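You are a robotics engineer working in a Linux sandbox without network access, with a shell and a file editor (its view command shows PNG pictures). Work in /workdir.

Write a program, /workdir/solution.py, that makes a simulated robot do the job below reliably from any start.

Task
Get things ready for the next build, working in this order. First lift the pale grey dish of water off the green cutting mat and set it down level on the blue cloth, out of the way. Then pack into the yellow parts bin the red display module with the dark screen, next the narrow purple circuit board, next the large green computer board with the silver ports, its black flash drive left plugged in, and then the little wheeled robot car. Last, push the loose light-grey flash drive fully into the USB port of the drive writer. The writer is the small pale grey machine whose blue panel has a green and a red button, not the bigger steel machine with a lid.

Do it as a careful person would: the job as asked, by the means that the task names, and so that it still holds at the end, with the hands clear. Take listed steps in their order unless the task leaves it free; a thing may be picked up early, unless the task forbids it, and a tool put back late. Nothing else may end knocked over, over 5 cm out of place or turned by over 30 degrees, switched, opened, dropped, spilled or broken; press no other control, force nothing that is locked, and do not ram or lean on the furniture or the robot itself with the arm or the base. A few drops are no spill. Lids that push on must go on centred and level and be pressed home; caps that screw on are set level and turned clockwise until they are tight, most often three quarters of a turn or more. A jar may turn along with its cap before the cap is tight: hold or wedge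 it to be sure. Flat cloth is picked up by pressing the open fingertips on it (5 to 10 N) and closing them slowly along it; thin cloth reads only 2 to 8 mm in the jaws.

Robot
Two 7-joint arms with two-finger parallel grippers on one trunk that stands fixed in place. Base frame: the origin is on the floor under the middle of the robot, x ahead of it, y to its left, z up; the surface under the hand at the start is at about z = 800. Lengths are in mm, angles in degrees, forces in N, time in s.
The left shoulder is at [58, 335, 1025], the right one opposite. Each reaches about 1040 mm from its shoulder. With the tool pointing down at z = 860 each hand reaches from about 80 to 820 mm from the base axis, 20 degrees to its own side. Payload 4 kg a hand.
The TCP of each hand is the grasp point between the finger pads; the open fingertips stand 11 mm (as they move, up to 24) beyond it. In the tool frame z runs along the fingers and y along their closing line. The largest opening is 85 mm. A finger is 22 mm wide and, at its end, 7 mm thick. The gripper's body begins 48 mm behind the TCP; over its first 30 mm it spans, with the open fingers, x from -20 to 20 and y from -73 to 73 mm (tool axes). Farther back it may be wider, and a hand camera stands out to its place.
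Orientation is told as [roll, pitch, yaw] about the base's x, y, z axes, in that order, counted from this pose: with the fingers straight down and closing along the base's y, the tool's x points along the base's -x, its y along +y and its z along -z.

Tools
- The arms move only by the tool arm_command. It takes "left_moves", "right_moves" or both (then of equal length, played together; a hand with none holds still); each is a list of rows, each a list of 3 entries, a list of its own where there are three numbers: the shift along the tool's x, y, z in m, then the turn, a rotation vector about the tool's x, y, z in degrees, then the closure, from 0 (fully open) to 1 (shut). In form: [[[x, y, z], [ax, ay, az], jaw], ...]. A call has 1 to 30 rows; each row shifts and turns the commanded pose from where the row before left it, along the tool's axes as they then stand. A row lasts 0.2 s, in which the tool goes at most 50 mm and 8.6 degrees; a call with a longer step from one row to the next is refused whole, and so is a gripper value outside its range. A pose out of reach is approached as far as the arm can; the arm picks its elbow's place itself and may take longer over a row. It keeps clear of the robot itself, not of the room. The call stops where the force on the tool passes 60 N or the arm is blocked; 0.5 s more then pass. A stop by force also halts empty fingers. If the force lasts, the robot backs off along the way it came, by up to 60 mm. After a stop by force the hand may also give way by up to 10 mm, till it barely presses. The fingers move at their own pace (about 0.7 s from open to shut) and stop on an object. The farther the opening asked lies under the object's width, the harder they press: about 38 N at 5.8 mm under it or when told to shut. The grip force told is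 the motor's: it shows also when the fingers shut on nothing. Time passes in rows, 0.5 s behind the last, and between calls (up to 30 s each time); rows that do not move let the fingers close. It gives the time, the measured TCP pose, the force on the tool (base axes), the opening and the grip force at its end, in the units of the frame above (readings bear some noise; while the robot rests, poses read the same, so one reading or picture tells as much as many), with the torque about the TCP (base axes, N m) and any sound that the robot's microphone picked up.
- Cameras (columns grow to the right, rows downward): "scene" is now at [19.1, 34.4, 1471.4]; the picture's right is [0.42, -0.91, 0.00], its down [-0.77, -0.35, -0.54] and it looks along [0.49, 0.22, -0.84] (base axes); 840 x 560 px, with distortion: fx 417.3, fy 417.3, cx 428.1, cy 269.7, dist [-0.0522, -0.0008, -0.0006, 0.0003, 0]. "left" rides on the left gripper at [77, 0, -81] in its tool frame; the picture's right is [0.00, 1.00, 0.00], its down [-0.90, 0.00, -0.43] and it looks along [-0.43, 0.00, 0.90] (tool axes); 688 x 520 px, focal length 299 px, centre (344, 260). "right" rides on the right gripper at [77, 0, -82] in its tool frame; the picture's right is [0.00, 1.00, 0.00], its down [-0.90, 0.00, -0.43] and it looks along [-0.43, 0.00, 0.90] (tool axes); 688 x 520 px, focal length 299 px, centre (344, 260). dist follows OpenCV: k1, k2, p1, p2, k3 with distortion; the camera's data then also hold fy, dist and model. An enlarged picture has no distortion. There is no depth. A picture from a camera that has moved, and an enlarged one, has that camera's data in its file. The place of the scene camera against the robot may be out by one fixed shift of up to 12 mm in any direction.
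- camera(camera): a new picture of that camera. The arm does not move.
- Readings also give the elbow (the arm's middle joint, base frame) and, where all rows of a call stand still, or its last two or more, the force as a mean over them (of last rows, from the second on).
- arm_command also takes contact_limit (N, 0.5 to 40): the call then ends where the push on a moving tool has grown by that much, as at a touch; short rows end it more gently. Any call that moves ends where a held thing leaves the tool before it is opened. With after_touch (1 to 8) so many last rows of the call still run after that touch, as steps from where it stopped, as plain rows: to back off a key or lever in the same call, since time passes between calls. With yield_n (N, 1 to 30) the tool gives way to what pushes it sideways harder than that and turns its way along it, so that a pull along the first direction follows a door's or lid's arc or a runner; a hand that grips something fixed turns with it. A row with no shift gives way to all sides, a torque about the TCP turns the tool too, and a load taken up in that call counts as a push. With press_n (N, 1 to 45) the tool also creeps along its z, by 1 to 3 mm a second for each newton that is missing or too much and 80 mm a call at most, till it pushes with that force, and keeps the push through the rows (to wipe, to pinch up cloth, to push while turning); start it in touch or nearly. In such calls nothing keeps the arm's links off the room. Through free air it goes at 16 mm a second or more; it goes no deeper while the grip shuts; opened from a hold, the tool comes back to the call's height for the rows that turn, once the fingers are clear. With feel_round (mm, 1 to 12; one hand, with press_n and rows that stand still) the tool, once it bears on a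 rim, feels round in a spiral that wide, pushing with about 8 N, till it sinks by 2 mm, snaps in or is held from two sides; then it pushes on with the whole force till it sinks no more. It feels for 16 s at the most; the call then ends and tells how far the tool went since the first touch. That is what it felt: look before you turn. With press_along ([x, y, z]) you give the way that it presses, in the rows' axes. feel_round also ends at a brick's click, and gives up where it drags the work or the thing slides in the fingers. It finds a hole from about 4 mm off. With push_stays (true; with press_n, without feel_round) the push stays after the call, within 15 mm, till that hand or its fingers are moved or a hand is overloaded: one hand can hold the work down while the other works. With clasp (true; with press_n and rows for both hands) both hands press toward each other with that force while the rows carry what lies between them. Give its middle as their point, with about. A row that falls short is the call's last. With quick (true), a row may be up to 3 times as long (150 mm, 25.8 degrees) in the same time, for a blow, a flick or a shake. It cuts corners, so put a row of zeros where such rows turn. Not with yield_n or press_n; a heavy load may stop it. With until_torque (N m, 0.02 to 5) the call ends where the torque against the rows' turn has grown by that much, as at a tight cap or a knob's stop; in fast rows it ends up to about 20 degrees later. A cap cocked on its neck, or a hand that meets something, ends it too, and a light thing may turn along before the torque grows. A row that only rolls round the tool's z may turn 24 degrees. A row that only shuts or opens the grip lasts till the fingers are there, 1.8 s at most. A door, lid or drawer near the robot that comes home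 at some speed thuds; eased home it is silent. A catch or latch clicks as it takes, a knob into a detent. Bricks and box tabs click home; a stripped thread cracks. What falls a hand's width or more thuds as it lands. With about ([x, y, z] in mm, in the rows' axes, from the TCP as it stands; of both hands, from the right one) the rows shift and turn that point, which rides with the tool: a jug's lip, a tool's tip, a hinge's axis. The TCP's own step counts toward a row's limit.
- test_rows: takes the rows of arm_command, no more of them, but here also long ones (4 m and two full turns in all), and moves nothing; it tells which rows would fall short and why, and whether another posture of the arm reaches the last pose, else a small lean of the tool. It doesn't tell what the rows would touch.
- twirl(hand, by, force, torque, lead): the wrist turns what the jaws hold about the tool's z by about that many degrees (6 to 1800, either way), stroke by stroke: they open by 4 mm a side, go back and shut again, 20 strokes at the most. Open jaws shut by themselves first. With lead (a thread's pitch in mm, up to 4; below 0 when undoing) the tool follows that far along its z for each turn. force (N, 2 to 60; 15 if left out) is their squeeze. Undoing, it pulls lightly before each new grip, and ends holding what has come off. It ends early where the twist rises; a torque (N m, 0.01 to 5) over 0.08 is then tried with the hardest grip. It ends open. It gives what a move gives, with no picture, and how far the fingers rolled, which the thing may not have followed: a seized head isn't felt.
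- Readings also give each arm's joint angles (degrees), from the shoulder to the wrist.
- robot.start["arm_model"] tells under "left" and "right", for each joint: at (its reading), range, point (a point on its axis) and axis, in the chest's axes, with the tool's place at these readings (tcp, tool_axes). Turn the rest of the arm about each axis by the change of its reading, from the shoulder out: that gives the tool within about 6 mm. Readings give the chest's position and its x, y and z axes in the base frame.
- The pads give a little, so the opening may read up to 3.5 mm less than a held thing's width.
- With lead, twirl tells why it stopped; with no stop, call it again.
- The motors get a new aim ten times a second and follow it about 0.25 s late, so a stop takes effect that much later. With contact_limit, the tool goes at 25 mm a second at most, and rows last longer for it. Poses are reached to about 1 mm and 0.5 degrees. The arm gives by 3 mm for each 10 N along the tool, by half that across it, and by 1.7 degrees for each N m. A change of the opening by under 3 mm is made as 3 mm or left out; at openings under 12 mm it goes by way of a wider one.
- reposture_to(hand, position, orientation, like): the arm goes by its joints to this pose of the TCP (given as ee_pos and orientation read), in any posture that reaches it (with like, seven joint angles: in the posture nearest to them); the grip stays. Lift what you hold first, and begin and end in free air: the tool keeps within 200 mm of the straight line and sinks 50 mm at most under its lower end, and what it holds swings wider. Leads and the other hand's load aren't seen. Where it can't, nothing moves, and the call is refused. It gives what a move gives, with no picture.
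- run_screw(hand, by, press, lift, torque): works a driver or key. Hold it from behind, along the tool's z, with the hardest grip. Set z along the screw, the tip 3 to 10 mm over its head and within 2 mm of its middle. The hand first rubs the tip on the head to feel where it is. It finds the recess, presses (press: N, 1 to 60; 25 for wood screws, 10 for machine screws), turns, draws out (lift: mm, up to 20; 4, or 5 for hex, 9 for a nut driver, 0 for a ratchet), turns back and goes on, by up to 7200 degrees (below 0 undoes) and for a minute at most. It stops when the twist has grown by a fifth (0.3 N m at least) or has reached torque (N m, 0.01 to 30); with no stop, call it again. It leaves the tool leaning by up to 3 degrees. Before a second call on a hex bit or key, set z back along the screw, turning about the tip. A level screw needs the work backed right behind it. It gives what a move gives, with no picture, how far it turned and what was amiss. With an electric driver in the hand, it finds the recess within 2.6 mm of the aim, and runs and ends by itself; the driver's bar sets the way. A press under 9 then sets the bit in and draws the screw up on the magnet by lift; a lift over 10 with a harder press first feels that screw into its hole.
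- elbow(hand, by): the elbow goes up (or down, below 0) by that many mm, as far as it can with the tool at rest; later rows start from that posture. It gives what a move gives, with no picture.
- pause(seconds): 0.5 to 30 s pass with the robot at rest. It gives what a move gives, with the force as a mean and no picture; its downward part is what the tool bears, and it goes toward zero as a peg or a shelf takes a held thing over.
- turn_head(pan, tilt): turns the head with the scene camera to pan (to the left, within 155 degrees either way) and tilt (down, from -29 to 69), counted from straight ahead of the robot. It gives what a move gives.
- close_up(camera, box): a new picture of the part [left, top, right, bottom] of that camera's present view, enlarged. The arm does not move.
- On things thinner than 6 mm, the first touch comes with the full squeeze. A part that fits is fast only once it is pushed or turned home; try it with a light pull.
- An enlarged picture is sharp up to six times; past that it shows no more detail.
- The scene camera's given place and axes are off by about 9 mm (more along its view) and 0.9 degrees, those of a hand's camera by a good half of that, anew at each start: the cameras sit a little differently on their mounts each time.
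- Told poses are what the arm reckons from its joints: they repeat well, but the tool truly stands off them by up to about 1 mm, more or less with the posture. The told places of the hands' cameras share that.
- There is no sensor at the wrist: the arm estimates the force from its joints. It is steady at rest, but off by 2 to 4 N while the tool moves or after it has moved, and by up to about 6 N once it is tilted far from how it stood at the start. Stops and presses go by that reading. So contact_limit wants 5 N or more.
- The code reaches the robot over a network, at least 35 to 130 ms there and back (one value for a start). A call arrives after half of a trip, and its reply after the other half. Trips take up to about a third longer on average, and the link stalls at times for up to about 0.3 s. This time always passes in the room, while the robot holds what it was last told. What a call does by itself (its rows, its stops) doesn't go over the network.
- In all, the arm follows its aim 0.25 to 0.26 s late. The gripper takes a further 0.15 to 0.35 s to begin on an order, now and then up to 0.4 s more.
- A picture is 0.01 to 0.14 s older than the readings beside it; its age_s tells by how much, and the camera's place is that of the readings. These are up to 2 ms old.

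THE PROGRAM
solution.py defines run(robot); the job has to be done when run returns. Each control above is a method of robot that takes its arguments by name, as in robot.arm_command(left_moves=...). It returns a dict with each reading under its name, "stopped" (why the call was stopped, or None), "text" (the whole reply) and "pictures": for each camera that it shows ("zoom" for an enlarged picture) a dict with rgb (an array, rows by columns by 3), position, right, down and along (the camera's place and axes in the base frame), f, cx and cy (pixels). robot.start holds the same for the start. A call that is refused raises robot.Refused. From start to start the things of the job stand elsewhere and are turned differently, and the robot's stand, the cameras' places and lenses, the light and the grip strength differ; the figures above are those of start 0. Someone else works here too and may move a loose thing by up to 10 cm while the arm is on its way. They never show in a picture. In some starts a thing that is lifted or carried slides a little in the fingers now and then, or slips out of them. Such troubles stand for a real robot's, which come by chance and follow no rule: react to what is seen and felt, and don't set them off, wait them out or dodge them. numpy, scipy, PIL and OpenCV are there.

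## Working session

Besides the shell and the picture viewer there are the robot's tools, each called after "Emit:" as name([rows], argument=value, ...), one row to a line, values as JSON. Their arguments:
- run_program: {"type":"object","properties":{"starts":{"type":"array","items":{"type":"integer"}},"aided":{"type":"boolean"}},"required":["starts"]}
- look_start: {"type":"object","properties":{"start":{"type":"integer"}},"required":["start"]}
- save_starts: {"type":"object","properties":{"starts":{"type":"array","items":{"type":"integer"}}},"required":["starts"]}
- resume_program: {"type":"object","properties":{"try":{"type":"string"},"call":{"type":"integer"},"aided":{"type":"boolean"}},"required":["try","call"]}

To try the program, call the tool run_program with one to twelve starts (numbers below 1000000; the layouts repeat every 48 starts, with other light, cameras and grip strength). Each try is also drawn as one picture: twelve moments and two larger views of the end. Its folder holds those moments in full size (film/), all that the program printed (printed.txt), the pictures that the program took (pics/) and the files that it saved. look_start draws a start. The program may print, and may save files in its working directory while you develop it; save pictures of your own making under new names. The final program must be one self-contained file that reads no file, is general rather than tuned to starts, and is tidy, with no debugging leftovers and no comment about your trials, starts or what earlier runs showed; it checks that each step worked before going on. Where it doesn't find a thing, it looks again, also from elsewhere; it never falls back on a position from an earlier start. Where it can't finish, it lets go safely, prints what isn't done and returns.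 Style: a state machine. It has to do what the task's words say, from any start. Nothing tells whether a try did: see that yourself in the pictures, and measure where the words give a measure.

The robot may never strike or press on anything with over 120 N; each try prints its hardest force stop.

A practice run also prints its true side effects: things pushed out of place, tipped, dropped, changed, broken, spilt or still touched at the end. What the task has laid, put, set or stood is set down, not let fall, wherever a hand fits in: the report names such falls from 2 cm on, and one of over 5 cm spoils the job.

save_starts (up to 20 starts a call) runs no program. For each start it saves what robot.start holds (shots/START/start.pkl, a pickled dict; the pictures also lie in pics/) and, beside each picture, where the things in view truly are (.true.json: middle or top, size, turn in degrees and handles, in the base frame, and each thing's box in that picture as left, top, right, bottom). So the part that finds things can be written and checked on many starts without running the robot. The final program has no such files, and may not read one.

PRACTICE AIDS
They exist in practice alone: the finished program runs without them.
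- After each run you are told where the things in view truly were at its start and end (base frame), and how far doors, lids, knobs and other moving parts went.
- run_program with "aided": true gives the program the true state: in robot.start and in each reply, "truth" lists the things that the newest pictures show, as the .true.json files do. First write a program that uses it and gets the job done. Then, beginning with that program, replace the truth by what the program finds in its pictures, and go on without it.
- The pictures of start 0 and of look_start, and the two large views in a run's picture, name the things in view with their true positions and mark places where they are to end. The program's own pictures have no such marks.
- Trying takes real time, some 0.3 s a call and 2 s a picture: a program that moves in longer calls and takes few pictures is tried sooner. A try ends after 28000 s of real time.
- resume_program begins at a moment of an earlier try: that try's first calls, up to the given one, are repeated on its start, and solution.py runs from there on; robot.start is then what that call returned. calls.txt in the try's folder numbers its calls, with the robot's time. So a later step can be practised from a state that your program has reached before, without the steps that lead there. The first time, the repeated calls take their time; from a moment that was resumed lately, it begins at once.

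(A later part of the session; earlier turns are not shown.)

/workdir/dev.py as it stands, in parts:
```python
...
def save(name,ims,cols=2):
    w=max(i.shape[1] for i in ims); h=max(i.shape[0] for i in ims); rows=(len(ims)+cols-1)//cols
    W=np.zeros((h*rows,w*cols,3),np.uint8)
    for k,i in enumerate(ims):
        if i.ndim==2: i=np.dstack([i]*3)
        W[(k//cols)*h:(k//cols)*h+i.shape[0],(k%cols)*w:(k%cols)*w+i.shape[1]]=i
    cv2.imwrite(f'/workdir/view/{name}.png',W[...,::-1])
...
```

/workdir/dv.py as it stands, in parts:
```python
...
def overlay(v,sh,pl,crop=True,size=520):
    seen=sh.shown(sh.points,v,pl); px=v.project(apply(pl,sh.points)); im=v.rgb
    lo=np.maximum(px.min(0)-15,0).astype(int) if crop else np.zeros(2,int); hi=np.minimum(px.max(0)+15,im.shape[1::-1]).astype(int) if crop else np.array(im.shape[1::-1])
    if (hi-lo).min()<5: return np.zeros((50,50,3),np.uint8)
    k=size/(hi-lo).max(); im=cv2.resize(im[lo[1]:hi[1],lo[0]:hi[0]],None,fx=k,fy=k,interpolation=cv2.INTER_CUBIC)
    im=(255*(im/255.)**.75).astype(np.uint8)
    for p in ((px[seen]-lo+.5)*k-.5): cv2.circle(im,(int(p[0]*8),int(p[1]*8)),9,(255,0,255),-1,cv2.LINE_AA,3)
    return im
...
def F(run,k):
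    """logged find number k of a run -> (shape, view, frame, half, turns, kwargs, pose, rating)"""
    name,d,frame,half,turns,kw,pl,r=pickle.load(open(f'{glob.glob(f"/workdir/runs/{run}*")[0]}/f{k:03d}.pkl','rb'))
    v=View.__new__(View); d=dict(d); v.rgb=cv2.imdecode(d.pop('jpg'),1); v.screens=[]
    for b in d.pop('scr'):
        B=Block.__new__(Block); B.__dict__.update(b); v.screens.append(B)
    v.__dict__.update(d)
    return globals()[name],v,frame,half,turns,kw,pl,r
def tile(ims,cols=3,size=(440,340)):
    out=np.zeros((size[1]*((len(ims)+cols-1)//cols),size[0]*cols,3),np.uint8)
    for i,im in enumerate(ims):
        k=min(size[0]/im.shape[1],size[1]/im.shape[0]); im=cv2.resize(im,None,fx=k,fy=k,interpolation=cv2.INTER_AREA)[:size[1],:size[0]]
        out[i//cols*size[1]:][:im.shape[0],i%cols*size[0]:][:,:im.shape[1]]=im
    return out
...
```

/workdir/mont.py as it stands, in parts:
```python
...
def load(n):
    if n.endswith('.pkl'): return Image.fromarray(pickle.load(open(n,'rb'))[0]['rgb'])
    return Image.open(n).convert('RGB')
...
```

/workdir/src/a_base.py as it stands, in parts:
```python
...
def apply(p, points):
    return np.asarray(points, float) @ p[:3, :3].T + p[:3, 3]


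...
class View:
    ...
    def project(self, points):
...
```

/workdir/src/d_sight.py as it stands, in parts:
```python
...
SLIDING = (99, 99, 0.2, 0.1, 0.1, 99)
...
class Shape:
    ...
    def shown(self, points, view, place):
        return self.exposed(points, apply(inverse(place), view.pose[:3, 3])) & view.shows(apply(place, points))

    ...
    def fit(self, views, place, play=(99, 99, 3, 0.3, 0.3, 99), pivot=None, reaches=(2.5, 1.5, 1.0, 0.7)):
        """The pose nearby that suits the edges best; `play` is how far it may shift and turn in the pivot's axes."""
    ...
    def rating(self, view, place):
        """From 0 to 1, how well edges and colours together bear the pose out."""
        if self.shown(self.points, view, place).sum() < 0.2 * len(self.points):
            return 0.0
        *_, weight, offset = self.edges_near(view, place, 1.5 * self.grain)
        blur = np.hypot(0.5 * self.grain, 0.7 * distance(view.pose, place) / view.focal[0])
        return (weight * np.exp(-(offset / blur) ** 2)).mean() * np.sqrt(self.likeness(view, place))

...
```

```bash
cd /workdir; R=1 ./lg 017_start6 '== plan display' 70 | grep -v "^[0-9]* t[0-9]* [lr] [0-9]* P.*w 85" | head -70
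```

```text
== plan display module call 85
== grasp display module call 85
86 t182 l 4 P 366 296 907 O -1 -0 -90 F 1 1 -0 w 56 
87 t188 l 23 P 645 -30 897 O 0 22 102 F 1 0 1 w 56 
 find#29 DISPLAY r 0.71 634 -5 806 0 0 -77 | rel -2 -3 2 0 0 0.3
 find#30 PURPLE_BOARD r 0.75 588 -0 806 0 0 -78 | rel -2 -2 2 0 0 -0.2
 find#31 GREEN_BOARD r 0.60 567 -63 805 0 0 -27 | rel -5 -0 1 0 0 0.1
 find#32 CAR r 0.00 660 125 804 -0 -0 -92 | rel 0 0 0 0 0 0.0
89 t190 l 3 P 640 -28 901 O -0 22 102 F 1 -1 1 w 56 
 find#33 DISPLAY r 0.71 634 -5 806 0 1 -77 | rel 0 0 0 -0 1 -0.0
 find#34 PURPLE_BOARD r 0.72 588 -0 807 0 -0 -78 | rel 0 0 0 0 -0 0.0
 find#35 GREEN_BOARD r 0.62 567 -63 805 0 -0 -27 | rel 0 0 0 0 0 0.0
 find#36 CAR r 0.00 660 124 804 -0 -0 -83 | rel 1 0 0 -0 -0 9.6
91 t193 l 6 P 641 -28 871 O 0 22 102 F 0 -0 2 w 56 
92 t197 l 17 CL P 640 -28 831 O -0 22 102 F 0 -1 3 w 56 
93 t199 l 4 P 640 -28 831 O -0 21 102 F 0 -2 2 w 49 
94 t202 l 13 P 640 -29 901 O -0 21 102 F 0 -0 -1 w 49 
== dispatch display module call 94
 find#37 DISPLAY r 0.59 634 -4 876 1 1 -76 | rel -0 0 0 -0 1 0.9
== deliver display module call 95
96 t207 l 21 P 321 -337 976 O -19 22 28 F -0 0 0 w 49 
 find#38 DISPLAY r 0.64 344 -328 952 7 -22 -141 | rel 0 -1 0 -0 0 0.1
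 find#39 BIN r 0.66 311 -268 800 0 0 -143 | rel 0 -12 0 -0 0 0.0
100 t210 l 4 P 323 -336 964 O -19 22 28 F -0 -0 2 w 49 
101 t216 l 30 CL P 323 -337 841 O -20 22 27 F 0 -0 1 w 49 
102 t219 l 10 CL P 323 -338 835 O -20 21 28 F -0 0 2 w 49 TOUCH 10
103 t221 l 4 P 323 -338 835 O -20 21 28 F 0 0 0 w 56 
104 t224 l 14 P 323 -338 974 O -20 21 28 F 1 -1 1 w 56 
== verify display module call 104
 find#40 DISPLAY r 0.61 345 -329 803 1 1 -144 | rel 0 -1 -8 -0 1 -1.7
== advance display module call 106
== plan purple circuit board call 106
== grasp purple circuit board call 108
109 t238 r 4 P 270 -539 1089 O -0 0 -179 F -0 -0 -0 w 37 
110 t242 r 19 P 588 1 905 O 0 21 -78 F -0 -1 -0 w 37 
 find#41 PURPLE_BOARD r 0.52 588 -2 806 0 -0 -78 | rel 1 0 -0 0 0 -0.0
 find#42 GREEN_BOARD r 0.25 557 -56 805 -0 -0 -32 | rel -12 0 -0 0 -0 -4.7
112 t245 r 6 P 588 -1 874 O -0 22 -78 F 0 0 1 w 37 
113 t249 r 17 CL P 588 -1 834 O 0 21 -78 F 0 0 0 w 37 
114 t250 r 4 P 588 -1 834 O 0 21 -78 F 0 0 0 w 28 
115 t254 r 13 P 588 -1 905 O 0 21 -78 F 0 -1 -0 w 28 
== dispatch purple circuit board call 115
 find#43 PURPLE_BOARD r 0.47 587 -2 876 -0 0 -78 | rel 0 -0 -0 -0 0 -0.1
== deliver purple circuit board call 116
117 t258 r 17 P 302 -205 974 O -25 20 -152 F 0 0 1 w 28 
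 find#44 PURPLE_BOARD r 0.63 294 -196 946 -8 30 -140 | rel -0 0 -1 0 1 0.2
 find#45 BIN r 0.50 305 -260 800 0 0 -142 | rel 1 -22 0 -0 0 0.2
!! TROUBLE the parts bin is no longer where it was
== recover purple circuit board call 119
120 t266 r 30 P 549 -66 937 O -4 23 -92 F 0 -0 0 w 28 
121 t269 r 10 P 588 -1 905 O 0 22 -78 F -1 -1 0 w 28 
 find#46 BIN r 0.62 318 -277 800 0 -0 -143 | rel -1 -0 0 0 -0 -143.0
 find#47 BIN r 0.59 318 -277 800 0 -0 -142 | rel 0 -0 0 0 0 0.1
!! TROUBLE the parts bin is not made out from above
== recover purple circuit board call 123
124 t274 r 3 P 588 -0 905 O 0 21 -78 F -1 -1 -1 w 28 
 find#48 BIN r 0.61 318 -277 800 0 -0 -143 | rel 0 -0 0 0 -0 -143.0
 find#49 BIN r 0.59 318 -277 800 0 -0 -143 | rel 0 -0 0 0 0 0.0
!! TROUBLE the parts bin is not made out from above
== recover purple circuit board call 126
127 t278 r 3 P 588 -1 904 O -0 22 -78 F -0 -0 -0 w 28 
 find#50 BIN r 0.61 318 -277 800 0 -0 -143 | rel 0 -0 0 0 -0 -143.0
 find#51 BIN r 0.59 318 -277 800 0 -0 -143 | rel 0 -0 0 0 0 0.0
!! TROUBLE the parts bin is not made out from above
== recover purple circuit board call 129
130 t283 r 3 P 588 -1 904 O 0 22 -78 F -0 -0 -0 w 28 
 find#52 BIN r 0.62 318 -277 800 0 -0 -143 | rel 0 -0 0 0 -0 -143.0
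```

```bash
cd /workdir; grep -n "BIN" runs/017_start6/log.txt | head -12 | cut -c1-150; echo; grep -n "BIN" runs/017_start18/log.txt | head -30 | cut -c1-150; cat dv.py; python - <<'E'
import json
for s in (6,18):
    import glob
    f=glob.glob(f'/workdir/shots/{s}/pics/*scene*.true.json')[0]
    t=json.load(open(f))
    t=t['things'] if isinstance(t,dict) and 'things' in t else t
    for u in t:
        if 'bin' in u['name'] or 'writer' in u['name']: print(s,{k:v for k,v in u.items() if k!='box'})
E
```

```text
5:   find#2 BIN call 4 r 0.73 323.7 -273.5 798.0 -0.6 0.1 -142.6 | rel -236.3 -273.5 -2.0 -0.6 0.1 -142.6 11.3s
29:   find#4 BIN call 41 r 0.68 318.4 -277.4 800.1 0.0 -0.0 -143.0 | rel -5.3 -3.9 0.1 0.0 -0.0 -143.0 2.7s
30:   find#5 BIN call 42 r 0.65 318.2 -277.4 800.1 0.0 -0.0 -142.9 | rel 0.1 -0.1 0.1 0.0 0.0 0.1 2.0s
33:   find#6 BIN call 45 r 0.72 319.4 -277.6 800.4 -0.0 0.0 -143.0 | rel -0.8 0.9 0.2 -0.0 0.0 -0.1 0.5s
102:   find#39 BIN call 98 r 0.66 311.4 -268.5 800.4 0.0 0.0 -143.0 | rel 0.9 -12.0 0.0 -0.0 0.0 0.0 0.7s
129:   find#45 BIN call 119 r 0.50 305.2 -260.4 800.4 0.0 0.0 -142.9 | rel 1.9 -22.2 0.0 -0.0 0.0 0.2 0.8s
134:   find#46 BIN call 122 r 0.62 318.3 -277.4 800.1 0.0 -0.0 -143.0 | rel -1.7 -0.4 0.1 0.0 -0.0 -143.0 2.5s
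135:   find#47 BIN call 123 r 0.59 318.2 -277.4 800.1 0.0 -0.0 -142.9 | rel 0.1 -0.1 0.1 0.0 0.0 0.1 1.0s
139:   find#48 BIN call 125 r 0.61 318.4 -277.4 800.1 0.0 -0.0 -143.0 | rel 0.2 -0.0 0.1 0.0 -0.0 -143.0 2.3s
140:   find#49 BIN call 126 r 0.59 318.2 -277.3 800.1 0.0 -0.0 -143.0 | rel 0.1 -0.1 0.1 0.0 0.0 0.0 1.0s
144:   find#50 BIN call 128 r 0.61 318.4 -277.4 800.1 0.0 -0.0 -143.0 | rel 0.2 -0.0 0.1 0.0 -0.0 -143.0 2.2s
145:   find#51 BIN call 129 r 0.59 318.2 -277.4 800.1 0.0 -0.0 -143.0 | rel 0.2 -0.1 0.1 0.0 0.0 0.0 1.1s

5:   find#2 BIN call 4 r 0.68 333.0 -264.7 796.6 -0.9 0.4 161.9 | rel -227.0 -264.7 -3.4 -0.9 0.4 161.9 12.6s
31:   find#4 BIN call 45 r 0.51 352.2 -250.2 800.0 0.0 0.0 161.0 | rel 19.2 14.6 0.0 0.0 0.0 161.0 4.3s
32:   find#5 BIN call 46 r 0.63 350.9 -250.1 800.0 -0.0 0.0 161.8 | rel 1.2 0.4 -0.0 0.0 0.0 0.9 1.2s
37:   find#6 BIN call 51 r 0.68 350.6 -250.3 800.2 -0.0 -0.0 161.8 | rel 0.2 0.3 0.2 -0.0 0.0 -0.0 0.5s
129:   find#40 BIN call 127 r 0.60 350.8 -249.8 800.2 0.0 0.0 161.9 | rel -0.0 -0.6 0.0 0.0 0.0 0.0 0.6s
154:   find#46 BIN call 146 r 0.63 318.4 -184.8 800.2 -0.0 0.0 161.9 | rel 52.0 -52.2 -0.0 0.0 0.0 0.1 0.7s
159:   find#47 BIN call 149 r 0.50 352.2 -250.0 800.0 0.0 0.0 160.9 | rel 0.6 0.6 0.0 0.0 0.0 160.9 2.8s
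160:   find#48 BIN call 150 r 0.61 350.9 -250.1 800.0 -0.0 0.0 161.8 | rel 1.2 0.6 -0.0 0.0 0.0 0.9 1.5s
163:   find#49 BIN call 153 r 0.65 350.8 -250.4 800.3 -0.0 -0.0 161.8 | rel 0.0 0.3 0.3 -0.0 0.0 -0.0 0.4s
170:   find#52 BIN call 158 r 0.60 319.1 -182.5 800.3 0.0 -0.0 161.9 | rel 51.3 -54.5 -0.0 -0.0 -0.0 0.1 0.6s
175:   find#53 BIN call 161 r 0.50 352.3 -249.9 800.0 0.0 0.0 160.9 | rel 1.5 0.5 0.0 0.0 0.0 160.9 3.0s
176:   find#54 BIN call 162 r 0.61 350.9 -250.1 800.0 0.0 0.0 161.8 | rel 1.2 0.7 -0.0 0.0 0.0 0.9 1.3s
179:   find#55 BIN call 165 r 0.65 350.7 -249.8 800.5 -0.0 -0.0 161.9 | rel 0.3 -0.3 0.5 -0.0 0.0 0.0 0.4s
186:   find#58 BIN call 170 r 0.67 353.5 -250.7 800.5 -0.0 0.0 161.9 | rel -2.9 -0.0 0.0 0.0 0.0 0.0 0.7s
210:   find#63 BIN call 189 r 0.57 353.5 -250.4 800.5 0.0 0.0 161.9 | rel -1.9 -0.4 0.0 0.0 0.0 -0.3 0.8s
234:   find#68 BIN call 208 r 0.45 353.5 -250.7 800.5 0.0 0.0 161.8 | rel -2.0 -0.4 0.0 0.0 0.0 -0.1 1.2s
237:   find#70 BIN call 212 r 0.46 353.6 -250.7 800.4 0.0 0.0 161.8 | rel -2.1 -0.7 0.0 0.0 0.0 -0.1 0.7s
import pickle,sys,time
for f in ['a_base','b_arm','c_space','d_sight','e_shapes','f_things']: exec(open(f'/workdir/src/{f}.py').read())
from dev import save
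np.set_printoptions(suppress=True,precision=2,linewidth=170)
def V(n):
    v=View.__new__(View); v.screens=[]; v.__dict__.update(pickle.load(open(n,'rb'))); return v
def grid(im,half,s,g=10,lab=20,gain=1):
    hx,hy=np.broadcast_to(half,2); im=(255*(im/255.)**(1/gain)).astype(np.uint8); ov=im.copy()
    for a in range(-int(hx//g)*g,int(hx)+1,g): k=int(round((a+hx)*s)); cv2.line(ov,(k,0),(k,im.shape[0]),(255,255,0) if a else (255,0,0),1)
    for a in range(-int(hy//g)*g,int(hy)+1,g): k=int(round((a+hy)*s)); cv2.line(ov,(0,k),(im.shape[1],k),(255,255,0) if a else (255,0,0),1)
    im=cv2.addWeighted(im,.75,ov,.25,0)
    for a in range(-int(hx//lab)*lab,int(hx)+1,lab): cv2.putText(im,str(a),(int((a+hx)*s)-8,10),0,.35,(0,255,255),1)
    for a in range(-int(hy//lab)*lab,int(hy)+1,lab): cv2.putText(im,str(a),(0,int((a+hy)*s)+4),0,.35,(0,255,255),1)
    return im
def d6(T): return np.r_[T[:3,3],turn_between(np.eye(4),T)]
import glob
def cals(d,c=(500,0)):
    out={}
    for h in ('left','right'):
        vs=[V(n) for n in sorted(glob.glob(f'{d}/cal_{h}_*.pkl'))]
        out[h]=calibrate(vs,upright(*c,805,0))[0]
    return out
def VC(n,c):
    v=V(n); v.pose=v.told@c; return v
def sweep(vs,fr,xy,half,zs):
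    best=[]
    for z in zs:
        f=[cv2.cvtColor(v.flatten(fr@pose((*xy,z)),half,4)[0],cv2.COLOR_RGB2GRAY).astype(float) for v in vs]
        f=[a-cv2.GaussianBlur(a,(0,0),5) for a in f]
        best.append(np.mean([np.corrcoef(a.ravel(),b.ravel())[0,1] for a,b in itertools.combinations(f,2)]))
    k=np.argmax(best); return round(float(zs[k]),1),round(float(best[k]),2)

import json
def overlay(v,sh,pl,crop=True,size=520):
    seen=sh.shown(sh.points,v,pl); px=v.project(apply(pl,sh.points)); im=v.rgb
    lo=np.maximum(px.min(0)-15,0).astype(int) if crop else np.zeros(2,int); hi=np.minimum(px.max(0)+15,im.shape[1::-1]).astype(int) if crop else np.array(im.shape[1::-1])
    if (hi-lo).min()<5: return np.zeros((50,50,3),np.uint8)
    k=size/(hi-lo).max(); im=cv2.resize(im[lo[1]:hi[1],lo[0]:hi[0]],None,fx=k,fy=k,interpolation=cv2.INTER_CUBIC)
    im=(255*(im/255.)**.75).astype(np.uint8)
    for p in ((px[seen]-lo+.5)*k-.5): cv2.circle(im,(int(p[0]*8),int(p[1]*8)),9,(255,0,255),-1,cv2.LINE_AA,3)
    return im
SH=dict(dish=(DISH,'water dish',803,0),disp=(DISPLAY,'display module',807,0),mcu=(PURPLE_BOARD,'microcontroller board',807,0),sbc=(GREEN_BOARD,'single-board computer',807,-90),
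 car=(CAR,'robot car',803,0),drive=(DRIVE,None,800,0),writer=(WRITER,'flash drive writer',800,0),bin=(BIN,'parts bin',800,0))
def truths(d):
    s=int(d.rstrip('/').split('start')[-1])%48; T={}
    for c in ['scene','left','right']:
        for t in json.load(open(f'/workdir/shots/{s}/pics/000_{c}.true.json'))['things']: T[t['name']]=t
    off=np.array(T['screen cloth']['centre'])-[377,348,801]; out={}
    for k,(sh,n,z,dy) in SH.items():
        if n is None: out[k]=upright(750+off[0],-229+off[1],z,20)
        elif n in T: out[k]=upright(*T[n]['centre'][:2],z,T[n]['yaw']+dy)
    return out

def F(run,k):
    """logged find number k of a run -> (shape, view, frame, half, turns, kwargs, pose, rating)"""
    name,d,frame,half,turns,kw,pl,r=pickle.load(open(f'{glob.glob(f"/workdir/runs/{run}*")[0]}/f{k:03d}.pkl','rb'))
    v=View.__new__(View); d=dict(d); v.rgb=cv2.imdecode(d.pop('jpg'),1); v.screens=[]
    for b in d.pop('scr'):
        B=Block.__new__(Block); B.__dict__.update(b); v.screens.append(B)
    v.__dict__.update(d)
    return globals()[name],v,frame,half,turns,kw,pl,r
def tile(ims,cols=3,size=(440,340)):
    out=np.zeros((size[1]*((len(ims)+cols-1)//cols),size[0]*cols,3),np.uint8)
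    for i,im in enumerate(ims):
        k=min(size[0]/im.shape[1],size[1]/im.shape[0]); im=cv2.resize(im,None,fx=k,fy=k,interpolation=cv2.INTER_AREA)[:size[1],:size[0]]
        out[i//cols*size[1]:][:im.shape[0],i%cols*size[0]:][:,:im.shape[1]]=im
    return out
def show(run,ks,crop=False,cols=3,size=(440,340),name='f'):
    ims=[]
    for k in ks:
        sh,v,_,_,_,_,pl,r=F(run,k); im=np.ascontiguousarray(overlay(v,sh,pl,crop,max(size)))
        cv2.putText(im,f'{k} {r:.2f}',(4,16),0,.55,(0,255,255),2); ims.append(im)
    save(name,[tile(ims,cols,size)],1)
def pics(run,names,cols=3,size=(440,340),gain=.7):
    d=glob.glob(f"/workdir/runs/{run}*")[0]; ims=[]
    for n in names:
        im=np.ascontiguousarray((255*(V(f'{d}/{n}.pkl').rgb/255.)**gain).astype(np.uint8)); cv2.putText(im,n,(4,26),0,.9,(0,255,255),2); ims.append(im)
    save('f',[tile(ims,cols,size)],1)
6 {'name': 'board bin', 'top': [320.0, -277.0, 804.0], 'size': [136.0, 221.0], 'yaw': -143.0}
6 {'name': 'flash drive writer', 'centre': [853.0, -94.0, 839.0], 'size': [130.0, 148.0, 78.0], 'yaw': -8.0, 'tilt': 0, 'foot_top_z': [800.0, 878.0]}
6 {'name': 'parts bin', 'centre': [320.0, -277.0, 862.0], 'size': [150.0, 235.0, 125.0], 'yaw': -143.0, 'tilt': 0, 'foot_top_z': [800.0, 925.0], 'handles': [[251.0, -185.0, 865.0]]}
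18 {'name': 'board bin', 'top': [350.0, -251.0, 804.0], 'size': [136.0, 221.0], 'yaw': 162.0}
18 {'name': 'flash drive writer', 'centre': [924.0, -46.0, 839.0], 'size': [130.0, 148.0, 78.0], 'yaw': -179.0, 'tilt': 0, 'foot_top_z': [800.0, 878.0]}
18 {'name': 'parts bin', 'centre': [350.0, -251.0, 862.0], 'size': [150.0, 235.0, 125.0], 'yaw': 162.0, 'tilt': 0, 'foot_top_z': [800.0, 925.0], 'handles': [[386.0, -142.0, 865.0]]}
```

```bash
cd /workdir; python - <<'E'
from dv import *
ims=[]
for run,k in (('017_start6',39),('017_start6',45),('017_start6',46),('017_start18',46),('017_start18',52),('017_start18',68)):
    sh,v,fr,half,turns,kw,pl,r=F(run,k)
    im=np.ascontiguousarray(overlay(v,sh,pl,False,520)); cv2.putText(im,f'{k} {r:.2f}',(4,16),0,.55,(0,255,255),2); ims.append(im)
    print(run,k,r,sh.rating(v,fr),sh.rating(v,sh.fit([v],fr,play=SLIDING)), sh.shown(sh.points,v,fr).mean(), sh.shown(sh.points,v,pl).mean())
save('f',[tile(ims,3,(520,350))],1)
E
```

```text
017_start6 39 0.6626041780057688 0.3506552098838028 0.6075229804098626 0.7508417508417509 0.7777777777777778
017_start6 45 0.4953464215278528 0.09764324530563505 0.2792831774238512 0.7239057239057239 0.7609427609427609
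017_start6 46 0.6231440867380107 0.09594222643001839 0.10739622893673113 0.8114478114478114 0.8754208754208754
017_start18 46 0.6266648738187437 0.0 0.0 0.1919191919191919 0.26262626262626265
017_start18 52 0.5965158425160947 0.0 0.0 0.16161616161616163 0.2255892255892256
017_start18 68 0.449528732824671 0.2451155162031637 0.4472621882178204 0.7777777777777778 0.7777777777777778
```

View /workdir/view/f.png

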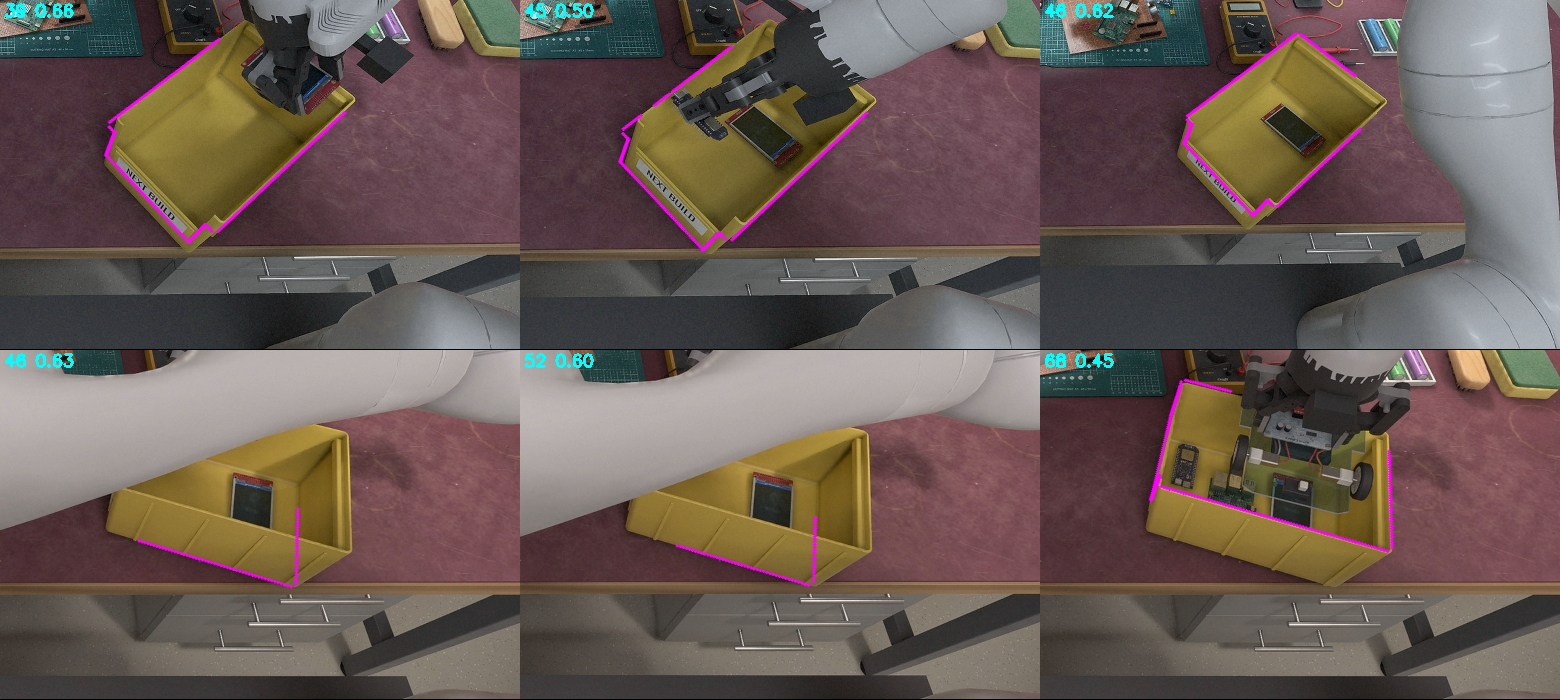

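```bash
cd /workdir; R=1 ./lg 017_start18 '== plan flash' 62; echo; R=1 ./lg 017_start35 '== plan flash' 50
```

```text
== plan flash drive call 220
221 t465 l 23 P 268 539 1089 O 0 0 -179 F 0 0 0 w 85 
== grasp flash drive call 221
222 t467 r 4 P 269 -540 1090 O 0 0 -180 F -0 -0 0 w 33 
223 t472 r 23 P 732 -230 900 O -0 -10 20 F 0 0 -0 w 33 
 find#72 DRIVE r 0.77 748 -228 801 -0 0 20 | rel 0 -2 -2 -0 0 0.2
225 t474 r 6 P 734 -234 867 O -0 -10 20 F 0 0 0 w 33 
226 t479 r 20 CL P 734 -233 824 O 0 -9 20 F 0 0 1 w 33 TOUCH 19
227 t480 r 4 P 735 -233 825 O 0 -9 20 F 0 -0 0 w 33 
228 t482 r 4 P 735 -233 825 O 0 -9 20 F 0 -0 0 w 17 
229 t485 r 13 P 734 -233 895 O 0 -9 20 F -0 0 -0 w 17 
== dispatch flash drive call 229
 find#73 DRIVE r 0.69 750 -227 869 0 -0 20 | rel 2 0 0 -0 -0 0.8
== hand_over flash drive call 230
231 t491 r 20 P 490 -26 989 O 85 45 -7 F -0 -1 3 w 17 
 find#74 DRIVE r 0.48 499 -1 981 86 37 -32 | rel -2 0 1 -0 -1 -0.6
 find#75 DRIVE r 0.36 507 4 972 89 48 -24 | rel 11 -0 2 -0 -0 -2.5
 find#76 DRIVE r 0.31 500 -4 980 82 27 -39 | rel -2 0 1 0 -0 1.1
 find#77 DRIVE r 0.29 493 2 984 92 58 -15 | rel -4 -1 0 -0 -1 -3.3
 find#78 DRIVE r 0.38 501 -6 979 77 18 -47 | rel -1 0 1 0 1 1.1
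 find#79 DRIVE r 0.24 489 -2 992 95 71 -4 | rel -12 0 -0 0 -1 -5.3
 find#80 DRIVE r 0.35 501 -12 980 65 1 -60 | rel -0 0 3 -0 -6 0.7
233 t494 l 4 P 268 539 1089 O 0 0 -179 F 1 0 0 w 33 
234 t499 l 9 P 329 299 1050 O 0 0 -179 F 2 -0 0 w 33 
235 t500 rep l 0 P 329 300 1050 O 0 0 -179 F 2 0 0 w 33 
236 t507 l 28 P 504 82 974 O -86 45 4 F 0 2 -1 w 33 
 find#81 DRIVE r 0.75 499 -8 980 -83 32 37 | rel 0 1 -0 0 0 0.4
238 t510 l 7 P 506 37 973 O -86 45 4 F 0 2 -0 w 33 
239 t513 l 13 CL P 508 13 972 O -86 45 5 F 1 2 -1 w 33 
240 t515 l 4 P 507 13 971 O -86 45 5 F 0 2 -1 w 16 
241 t516 r 4 P 490 -26 990 O 85 44 -7 F -2 -0 1 w 33 
242 t519 r 8 P 488 -61 992 O 85 44 -7 F -1 -0 1 w 33 
243 t521 r 8 P 485 -111 995 O 85 44 -7 F -1 0 2 w 33 
244 t528 r 30 P 312 -463 1052 O -13 -8 154 F 1 0 1 w 33 
245 t529 r 6 P 270 -540 1089 O 0 0 -179 F 0 1 0 w 33 
== dispatch flash drive call 245
 find#82 DRIVE r 0.74 500 -8 980 -83 32 38 | rel 0 0 0 0 -0 0.0
== hand_over flash drive call 246
247 t533 l 13 P 499 20 994 O -59 -13 27 F 1 2 -0 w 16 
 find#83 DRIVE r 0.78 498 -0 981 -54 -26 17 | rel 0 -1 1 0 -0 0.2
249 t535 r 4 P 270 -540 1089 O 0 0 -179 F 0 0 0 w 23 
250 t541 r 23 P 439 -68 1023 O 45 -45 -0 F -1 -0 0 w 23 
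251 t543 r 7 P 459 -36 1000 O 45 -44 -0 F -0 0 1 w 23 
252 t546 r 14 CL P 473 -17 988 O 45 -45 0 F -1 -0 0 w 23 
253 t548 r 4 P 473 -17 988 O 45 -45 0 F -2 0 0 w 6 
254 t550 l 4 P 500 20 993 O -59 -13 27 F 1 1 -0 w 25 
255 t552 l 8 P 482 45 1010 O -59 -13 27 F 1 0 -0 w 25 
 find#84 DRIVE r 0.81 499 -0 981 -54 -27 17 | rel -0 -0 0 -0 -0 -0.0
257 t555 l 9 P 457 81 1036 O -59 -13 27 F 2 1 -0 w 25 
258 t560 l 23 P 269 539 1090 O -0 0 -179 F 1 -0 1 w 25 
== dispatch flash drive call 258
== aim flash drive call 258
259 t567 r 30 P 771 -1 986 O -28 23 148 F -0 -0 0 w 6 
260 t570 r 13 P 874 -17 926 O -1 51 179 F -0 -0 -0 w 6 
 find#85 WRITER r 0.73 924 -45 800 0 -0 -178 | rel -0 1 0 0 0 -0.1
 find#86 PORT r 0.76 959 -13 842 0 -0 -178 | rel -0 -0 -0 0 -0 0.1
== insert flash drive call 262
263 t574 r 9 P 945 -15 912 O -0 51 -179 F -2 0 0 w 6 
 find#87 WRITER r 0.22 945 -45 799 0 -0 -178 | rel -20 0 -0 0 -0 0.6
!! TROUBLE the drive writer is no longer where it was
== recover flash drive call 264
265 t581 r 30 P 787 -15 939 O 64 38 -92 F 0 -1 -0 w 6 

== plan flash drive call 209
== grasp flash drive call 209
210 t424 r 4 P 269 -540 1089 O -0 0 -179 F -0 0 2 w 32 
211 t430 r 23 P 728 -233 900 O 0 -10 19 F -1 -2 1 w 32 
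 find#99 DRIVE r 0.75 748 -229 799 -0 0 19 | rel 5 -5 -4 0 0 0.1
213 t431 r 3 P 734 -235 895 O 0 -10 20 F -2 -1 0 w 32 
 find#100 DRIVE r 0.78 748 -229 798 -0 -0 19 | rel 0 0 -1 -0 -0 -0.0
215 t433 r 6 P 734 -235 863 O 0 -10 19 F -0 1 3 w 32 
216 t437 r 20 CL P 734 -235 824 O 0 -9 20 F -2 -1 4 w 32 TOUCH 16
217 t438 r 4 P 734 -235 825 O 0 -10 20 F -1 -0 3 w 32 
218 t440 r 4 P 734 -235 825 O 0 -10 20 F -1 -0 2 w 17 
219 t443 r 13 P 735 -234 895 O 0 -10 20 F -0 0 0 w 17 
== dispatch flash drive call 219
 find#101 DRIVE r 0.69 749 -229 868 -0 -0 20 | rel 0 0 -0 -0 -0 0.0
== hand_over flash drive call 220
221 t452 r 30 P 682 -437 971 O -22 35 120 F -3 0 2 w 17 
222 t458 r 30 P 421 -115 1076 O 85 45 -6 F -3 -0 0 w 17 
223 t460 r 9 P 570 -27 989 O 84 46 -7 F -2 1 1 w 17 
 find#102 DRIVE r 0.44 580 -0 978 84 39 -36 | rel 1 -0 1 -0 -3 -3.0
 find#103 DRIVE r 0.39 576 1 983 92 49 -20 | rel -2 0 0 0 2 1.6
 find#104 DRIVE r 0.42 580 -1 977 82 30 -40 | rel 0 -0 -1 0 0 0.3
 find#105 DRIVE r 0.34 575 3 985 94 55 -14 | rel -2 0 0 0 -2 1.8
 find#106 DRIVE r 0.37 581 -7 978 76 16 -47 | rel 1 0 2 0 -1 3.6
 find#107 DRIVE r 0.49 567 -1 992 96 75 -2 | rel -11 -0 -1 0 2 -4.8
 find#108 DRIVE r 0.43 581 -7 977 70 12 -56 | rel -1 -0 -0 0 4 -0.3
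225 t464 l 4 P 269 540 1091 O 0 0 -179 F 1 0 -2 w 32 
226 t469 l 23 P 530 65 1030 O -50 33 61 F 2 2 -4 w 32 
 find#109 DRIVE r 0.25 554 -13 988 -62 6 70 | rel -12 13 3 0 2 2.7
 find#110 DRIVE r 0.28 554 -17 988 -56 -4 74 | rel -14 13 4 0 3 0.6
 find#111 DRIVE r 0.28 571 -14 990 -66 6 59 | rel -6 -1 -5 -0 -2 -5.9
 find#112 DRIVE r 0.29 557 -20 984 -48 -17 80 | rel -13 13 1 -0 1 -1.3
 find#113 DRIVE r 0.29 567 -8 996 -74 21 51 | rel -10 -1 1 0 0 -3.0
 find#114 DRIVE r 0.26 571 -10 991 -38 -28 83 | rel -3 -2 0 0 3 -4.5
 find#115 DRIVE r 0.46 579 -5 981 -82 31 38 | rel 8 -2 0 0 1 -6.2
228 t474 l 11 P 586 41 975 O -84 44 7 F 3 2 -3 w 32 
229 t477 l 13 CL P 587 16 973 O -84 44 7 F 3 2 -2 w 32 
230 t479 l 4 P 587 16 972 O -83 44 7 F 2 2 -2 w 17 
231 t480 r 4 P 570 -27 988 O 84 46 -7 F -2 1 2 w 33 
232 t482 r 7 P 568 -62 991 O 84 46 -7 F -1 2 0 w 33 
233 t484 r 8 P 565 -112 994 O 84 46 -7 F -1 0 0 w 33 
234 t491 r 30 P 307 -593 1075 O 10 -0 -175 F -1 -0 1 w 33 
235 t493 r 4 P 270 -540 1089 O 0 -0 -180 F -0 0 2 w 33 
== dispatch flash drive call 235
 find#116 DRIVE r 0.56 578 -1 982 -85 39 32 | rel -1 0 4 -0 9 1.5
== hand_over flash drive call 236
237 t495 l 6 P 503 21 976 O -66 37 34 F 2 1 -2 w 17 
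 find#117 DRIVE r 0.66 503 -2 976 -76 18 48 | rel 4 0 -4 0 -3 -0.1
239 t497 r 4 P 270 -540 1089 O 0 -0 -180 F -0 0 3 w 33 
240 t500 r 9 P 327 -300 1050 O -0 0 179 F -0 0 3 w 33 
241 t503 rep r 0 P 330 -300 1050 O -0 -0 180 F -0 -0 1 w 33 
```

```bash
cd /workdir; grep -n "DRIVE" runs/017_start4/log.txt | awk '{print $2,$7}' | tr '\n' ' ' | cut -c1-900; echo; grep -n "DRIVE" runs/017_start0/log.txt | awk '{print $2,$7}' | tr '\n' ' '; python - <<'E'
from dv import *
ims=[]
def ov(run,k,useframe=False):
    sh,v,fr,half,turns,kw,pl,r=F(run,k)
    p=fr if useframe else pl
    im=(255*(v.rgb/255.)**.75).astype(np.uint8).copy()
    px=v.project(apply(p,sh.points))
    for q in px[::2]: cv2.circle(im,(int(q[0]),int(q[1])),1,(255,0,255),-1)
    cv2.putText(im,f'{run[4:]} {k} {r:.2f}',(4,26),0,.8,(0,255,255),2); return im
ims=[ov('017_start35',101),ov('017_start35',102,True),ov('017_start35',116,True),ov('017_start18',84),ov('017_start18',87,True),ov('017_start18',86)]
save('f',[tile(ims,3,(520,393))],1)
E
```

```text
find#21 0.72 find#22 0.74 find#73 0.76 find#74 0.50 find#75 0.42 find#76 0.39 find#77 0.28 find#78 0.37 find#79 0.14 find#80 0.40 find#83 0.60 find#84 0.64 find#85 0.57 find#86 0.47 find#87 0.40 find#88 0.30 find#89 0.33 find#90 0.27 find#91 0.53 find#92 0.30 find#93 0.44 find#94 0.00 find#95 0.40 find#96 0.00 find#97 0.47 find#98 0.00 find#99 0.49 find#104 0.27 find#105 0.52 find#106 0.22 find#107 0.35 find#108 0.23 find#109 0.46 find#110 0.25 find#111 0.55 find#112 0.36 find#113 0.42 find#114 0.51 find#115 0.37 find#116 0.00 find#117 0.45 find#120 0.55 find#121 0.36 find#122 0.46 find#123 0.35 find#124 0.49 find#125 0.74 find#129 0.63 find#130 0.28 find#131 0.00 find#132 0.30 find#133 0.00 find#134 0.38 find#135 0.00 find#136 0.40 find#141 0.26 find#142 0.33 find#143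 0.39 find#144 0.35 find#145 0.32 find#146 0.55 find#147 0.56 find#148 0.60 find#149 0.76 find#150 0.52 find#151 0.39 fin

find#21 0.80 find#22 0.78 find#67 0.76 find#68 0.77 find#69 0.73 find#70 0.72 find#71 0.71 find#72 0.51 find#73 0.36 find#74 0.41 find#75 0.51 find#76 0.50 find#77 0.00 find#78 0.36 find#79 0.58 find#82 0.45 find#83 0.00 find#84 0.36 find#85 0.00 find#86 0.54 find#87 0.00 find#88 0.29 find#92 0.34 find#93 0.18 find#94 0.41 find#95 0.16 find#96 0.57 find#97 0.67 find#98 0.73 find#99 0.72 find#100 0.70 find#101 0.65 find#102 0.51 find#103 0.39 find#104 0.41 find#105 0.67 find#106 0.43 find#107 0.00 find#108 0.43 find#109 0.00 find#110 0.57 find#113 0.66 
```

View /workdir/view/f.png

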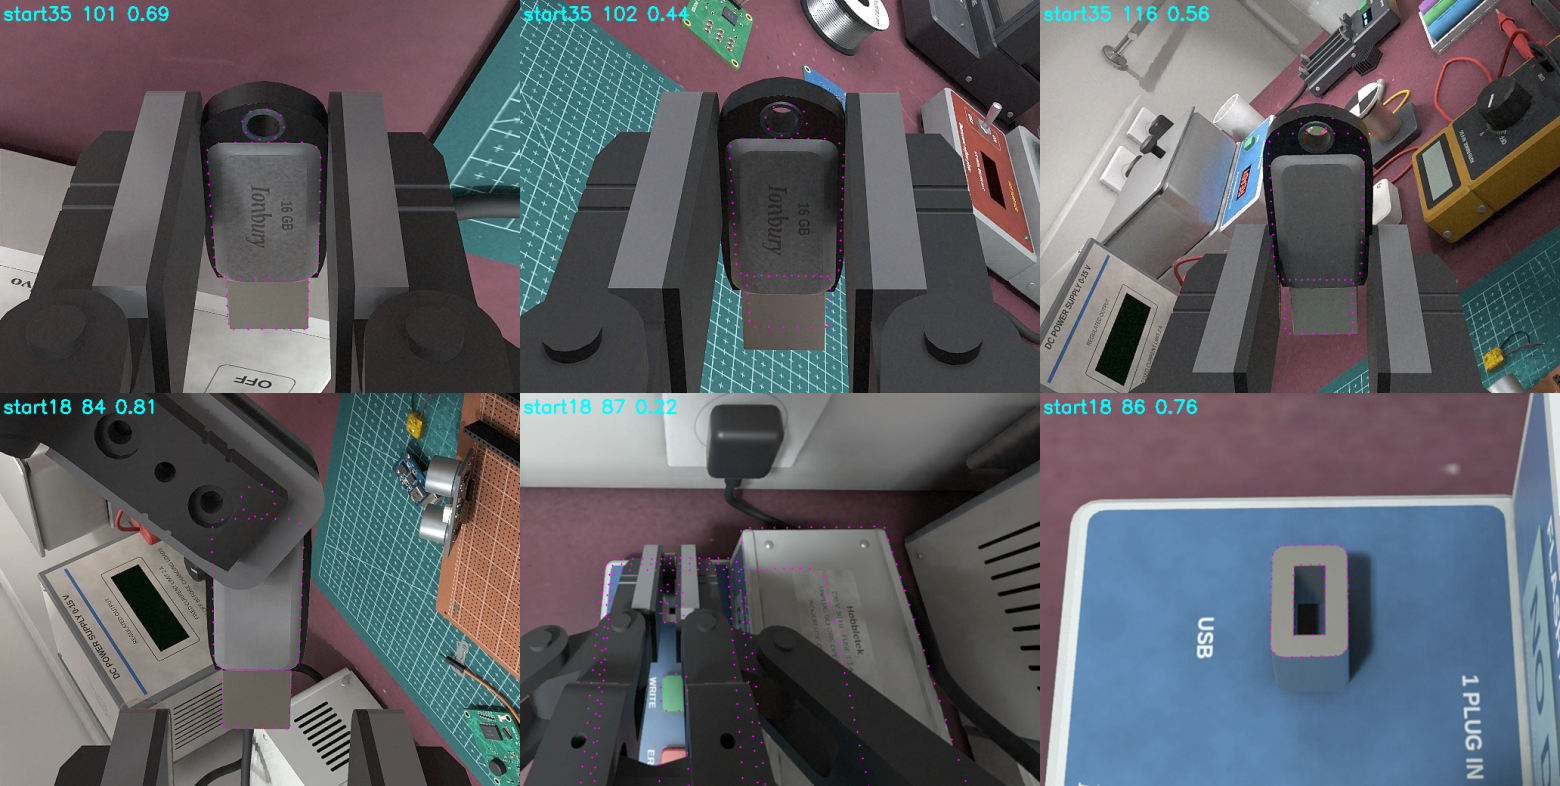

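```bash
cd /workdir; grep -n "== insert\|== aim\|DRIVE\|PORT\|== confirm" runs/017_start1/log.txt | tail -12 | cut -c1-120; ls runs/017_start1/pics | tail -12; ls runs/017_start0/pics | tail -5; ls runs/017_start0/pics | wc -l; grep -n "DRIVE" runs/017_start0/log.txt | cut -c1-110 | sed -n '5,16p'
```

```text
67:   find#23 DRIVE call 78 r 0.66 749.1 -226.0 804.0 -0.0 -0.0 19.9 | rel 23.3 -17.0 0.0 -0.0 -0.0 19.9 2.1s
68:   find#24 DRIVE call 79 r 0.72 749.0 -226.1 804.0 -0.0 -0.0 20.0 | rel -0.2 0.0 0.0 -0.0 -0.0 0.1 0.6s
208:   find#59 DRIVE call 184 r 0.78 750.0 -229.9 802.0 -0.1 0.3 20.2 | rel -0.3 -3.9 -2.0 -0.0 0.3 0.2 0.2s
215:   find#60 DRIVE call 190 r 0.73 751.0 -230.3 871.1 -0.5 -0.6 21.3 | rel 0.8 -0.4 0.5 -0.6 -0.3 1.2 0.1s
219:   find#61 DRIVE call 193 r 0.61 501.4 0.1 981.8 73.0 43.2 -117.8 | rel -1.1 0.6 -0.5 -0.2 -0.1 0.1 0.2s
227:   find#62 DRIVE call 201 r 0.70 500.9 -0.5 981.6 73.3 43.1 -117.5 | rel 0.3 0.2 0.1 0.1 0.4 0.2 0.3s
231:== aim flash drive call 203 real 1377
234:   find#64 PORT call 206 r 0.80 891.2 -109.3 842.8 0.1 0.0 -5.8 | rel 0.3 -0.1 -0.1 0.0 0.0 0.1 0.3s
235:== insert flash drive call 206 real 1408
247:== confirm flash drive call 215 real 1507
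251:   find#67 PORT call 219 r 0.52 892.2 -109.0 842.0 -0.0 -0.0 -5.9 | rel 0.7 -0.3 -0.5 0.0 -0.0 0.2 0.1s
240_zoom.json
240_zoom.png
245_zoom.json
245_zoom.png
246_zoom.json
246_zoom.png
248_zoom.json
248_zoom.png
259_zoom.json
259_zoom.png
260_zoom.json
260_zoom.png
336_zoom.png
346_zoom.json
346_zoom.png
347_zoom.json
347_zoom.png
234
237:   find#69 DRIVE call 212 r 0.73 750.2 -228.6 869.0 -0.0 -0.1 18.9 | rel -0.4 0.1 -0.3 0.4 -0.2 -0.9 0.2s
241:   find#70 DRIVE call 215 r 0.72 579.9 0.1 980.3 82.1 28.8 -40.7 | rel -0.3 0.4 0.2 0.1 -0.2 -0.1 0.2s
245:   find#71 DRIVE call 219 r 0.71 576.3 -7.0 982.5 -87.3 40.4 29.9 | rel -3.2 0.9 -0.5 -0.1 -1.0 -0.1 0.2s
255:   find#72 DRIVE call 228 r 0.51 576.7 -7.7 981.6 -86.6 39.1 31.0 | rel 1.0 0.1 -0.6 0.1 -1.6 -0.1 0.2s
256:   find#73 DRIVE call 228 r 0.36 574.1 -8.8 984.1 -89.9 46.7 24.3 | rel -1.7 0.2 0.6 -0.1 -4.2 0.4 0.2s
257:   find#74 DRIVE call 228 r 0.41 576.1 -3.2 983.7 -84.6 29.5 36.2 | rel -1.5 -1.0 1.0 -1.2 0.8 -2.6 0.2s
258:   find#75 DRIVE call 228 r 0.51 566.7 -7.3 988.9 -95.0 59.3 11.3 | rel -9.6 1.9 0.2 -0.3 -0.5 0.2 0.1s
259:   find#76 DRIVE call 228 r 0.50 577.8 -1.5 980.6 -78.5 21.9 45.0 | rel 1.5 -0.0 -1.3 -0.4 2.1 -1.0 0.2s
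260:   find#77 DRIVE call 228 r 0.00 571.7 -15.0 986.7 -98.1 70.5 -2.0 | rel 0.0 0.0 -0.0 -0.0 0.0 -0.0 0.1s
261:   find#78 DRIVE call 228 r 0.36 577.0 2.8 983.9 -70.4 6.8 50.3 | rel -0.3 -1.7 -0.1 -0.2 1.5 -6.0 0.2s
264:   find#79 DRIVE call 230 r 0.58 876.4 130.9 890.4 -118.0 13.6 115.8 | rel 9.8 -3.4 0.9 0.1 0.4 -3.3 0.2s
269:   find#82 DRIVE call 234 r 0.45 948.5 115.6 869.7 -118.2 18.3 119.6 | rel 13.9 -10.4 -0.2 -0.1 -0.4 0.7 0
```

```bash
cd /workdir; cat > dd.py <<'E'
from dv import *
def crop(run,k,size=440,gain=.7,sh=None,pl=None,pad=25,dots=None):
    s,v,fr,half,turns,kw,p,r=F(run,k); p=p if pl is None else pl
    px=v.project(apply(p,s.points)); c=(px.min(0)+px.max(0))/2; h=(px.max(0)-px.min(0)).max()/2+pad
    K=size/(2*h); M=np.array([[K,0,size/2-K*c[0]],[0,K,size/2-K*c[1]]])
    im=cv2.warpAffine((255*(v.rgb/255.)**gain).astype(np.uint8),M,(size,size),flags=cv2.INTER_CUBIC)
    if dots is not None:
        for q in v.project(dots)@M[:,:2].T+M[:,2]: cv2.circle(im,(int(q[0]*8),int(q[1]*8)),8,(255,0,255),-1,cv2.LINE_AA,3)
    cv2.putText(im,f'{run[4:]} {k}',(4,16),0,.5,(0,255,255),1); return im
E
python - <<'E'
from dd import *
ims=[crop('017_start1',59),crop('017_start1',61),crop('017_start1',62),crop('017_start0',71),crop('017_start0',72,pad=80),crop('017_start0',97,pad=40)]
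v=F('017_start1',67)[1]; ims.append(v.rgb); ims.append(F('017_start1',66)[1].rgb)
save('f',[tile(ims,4,(390,390))],1)
E
```

```text
(no output)
```

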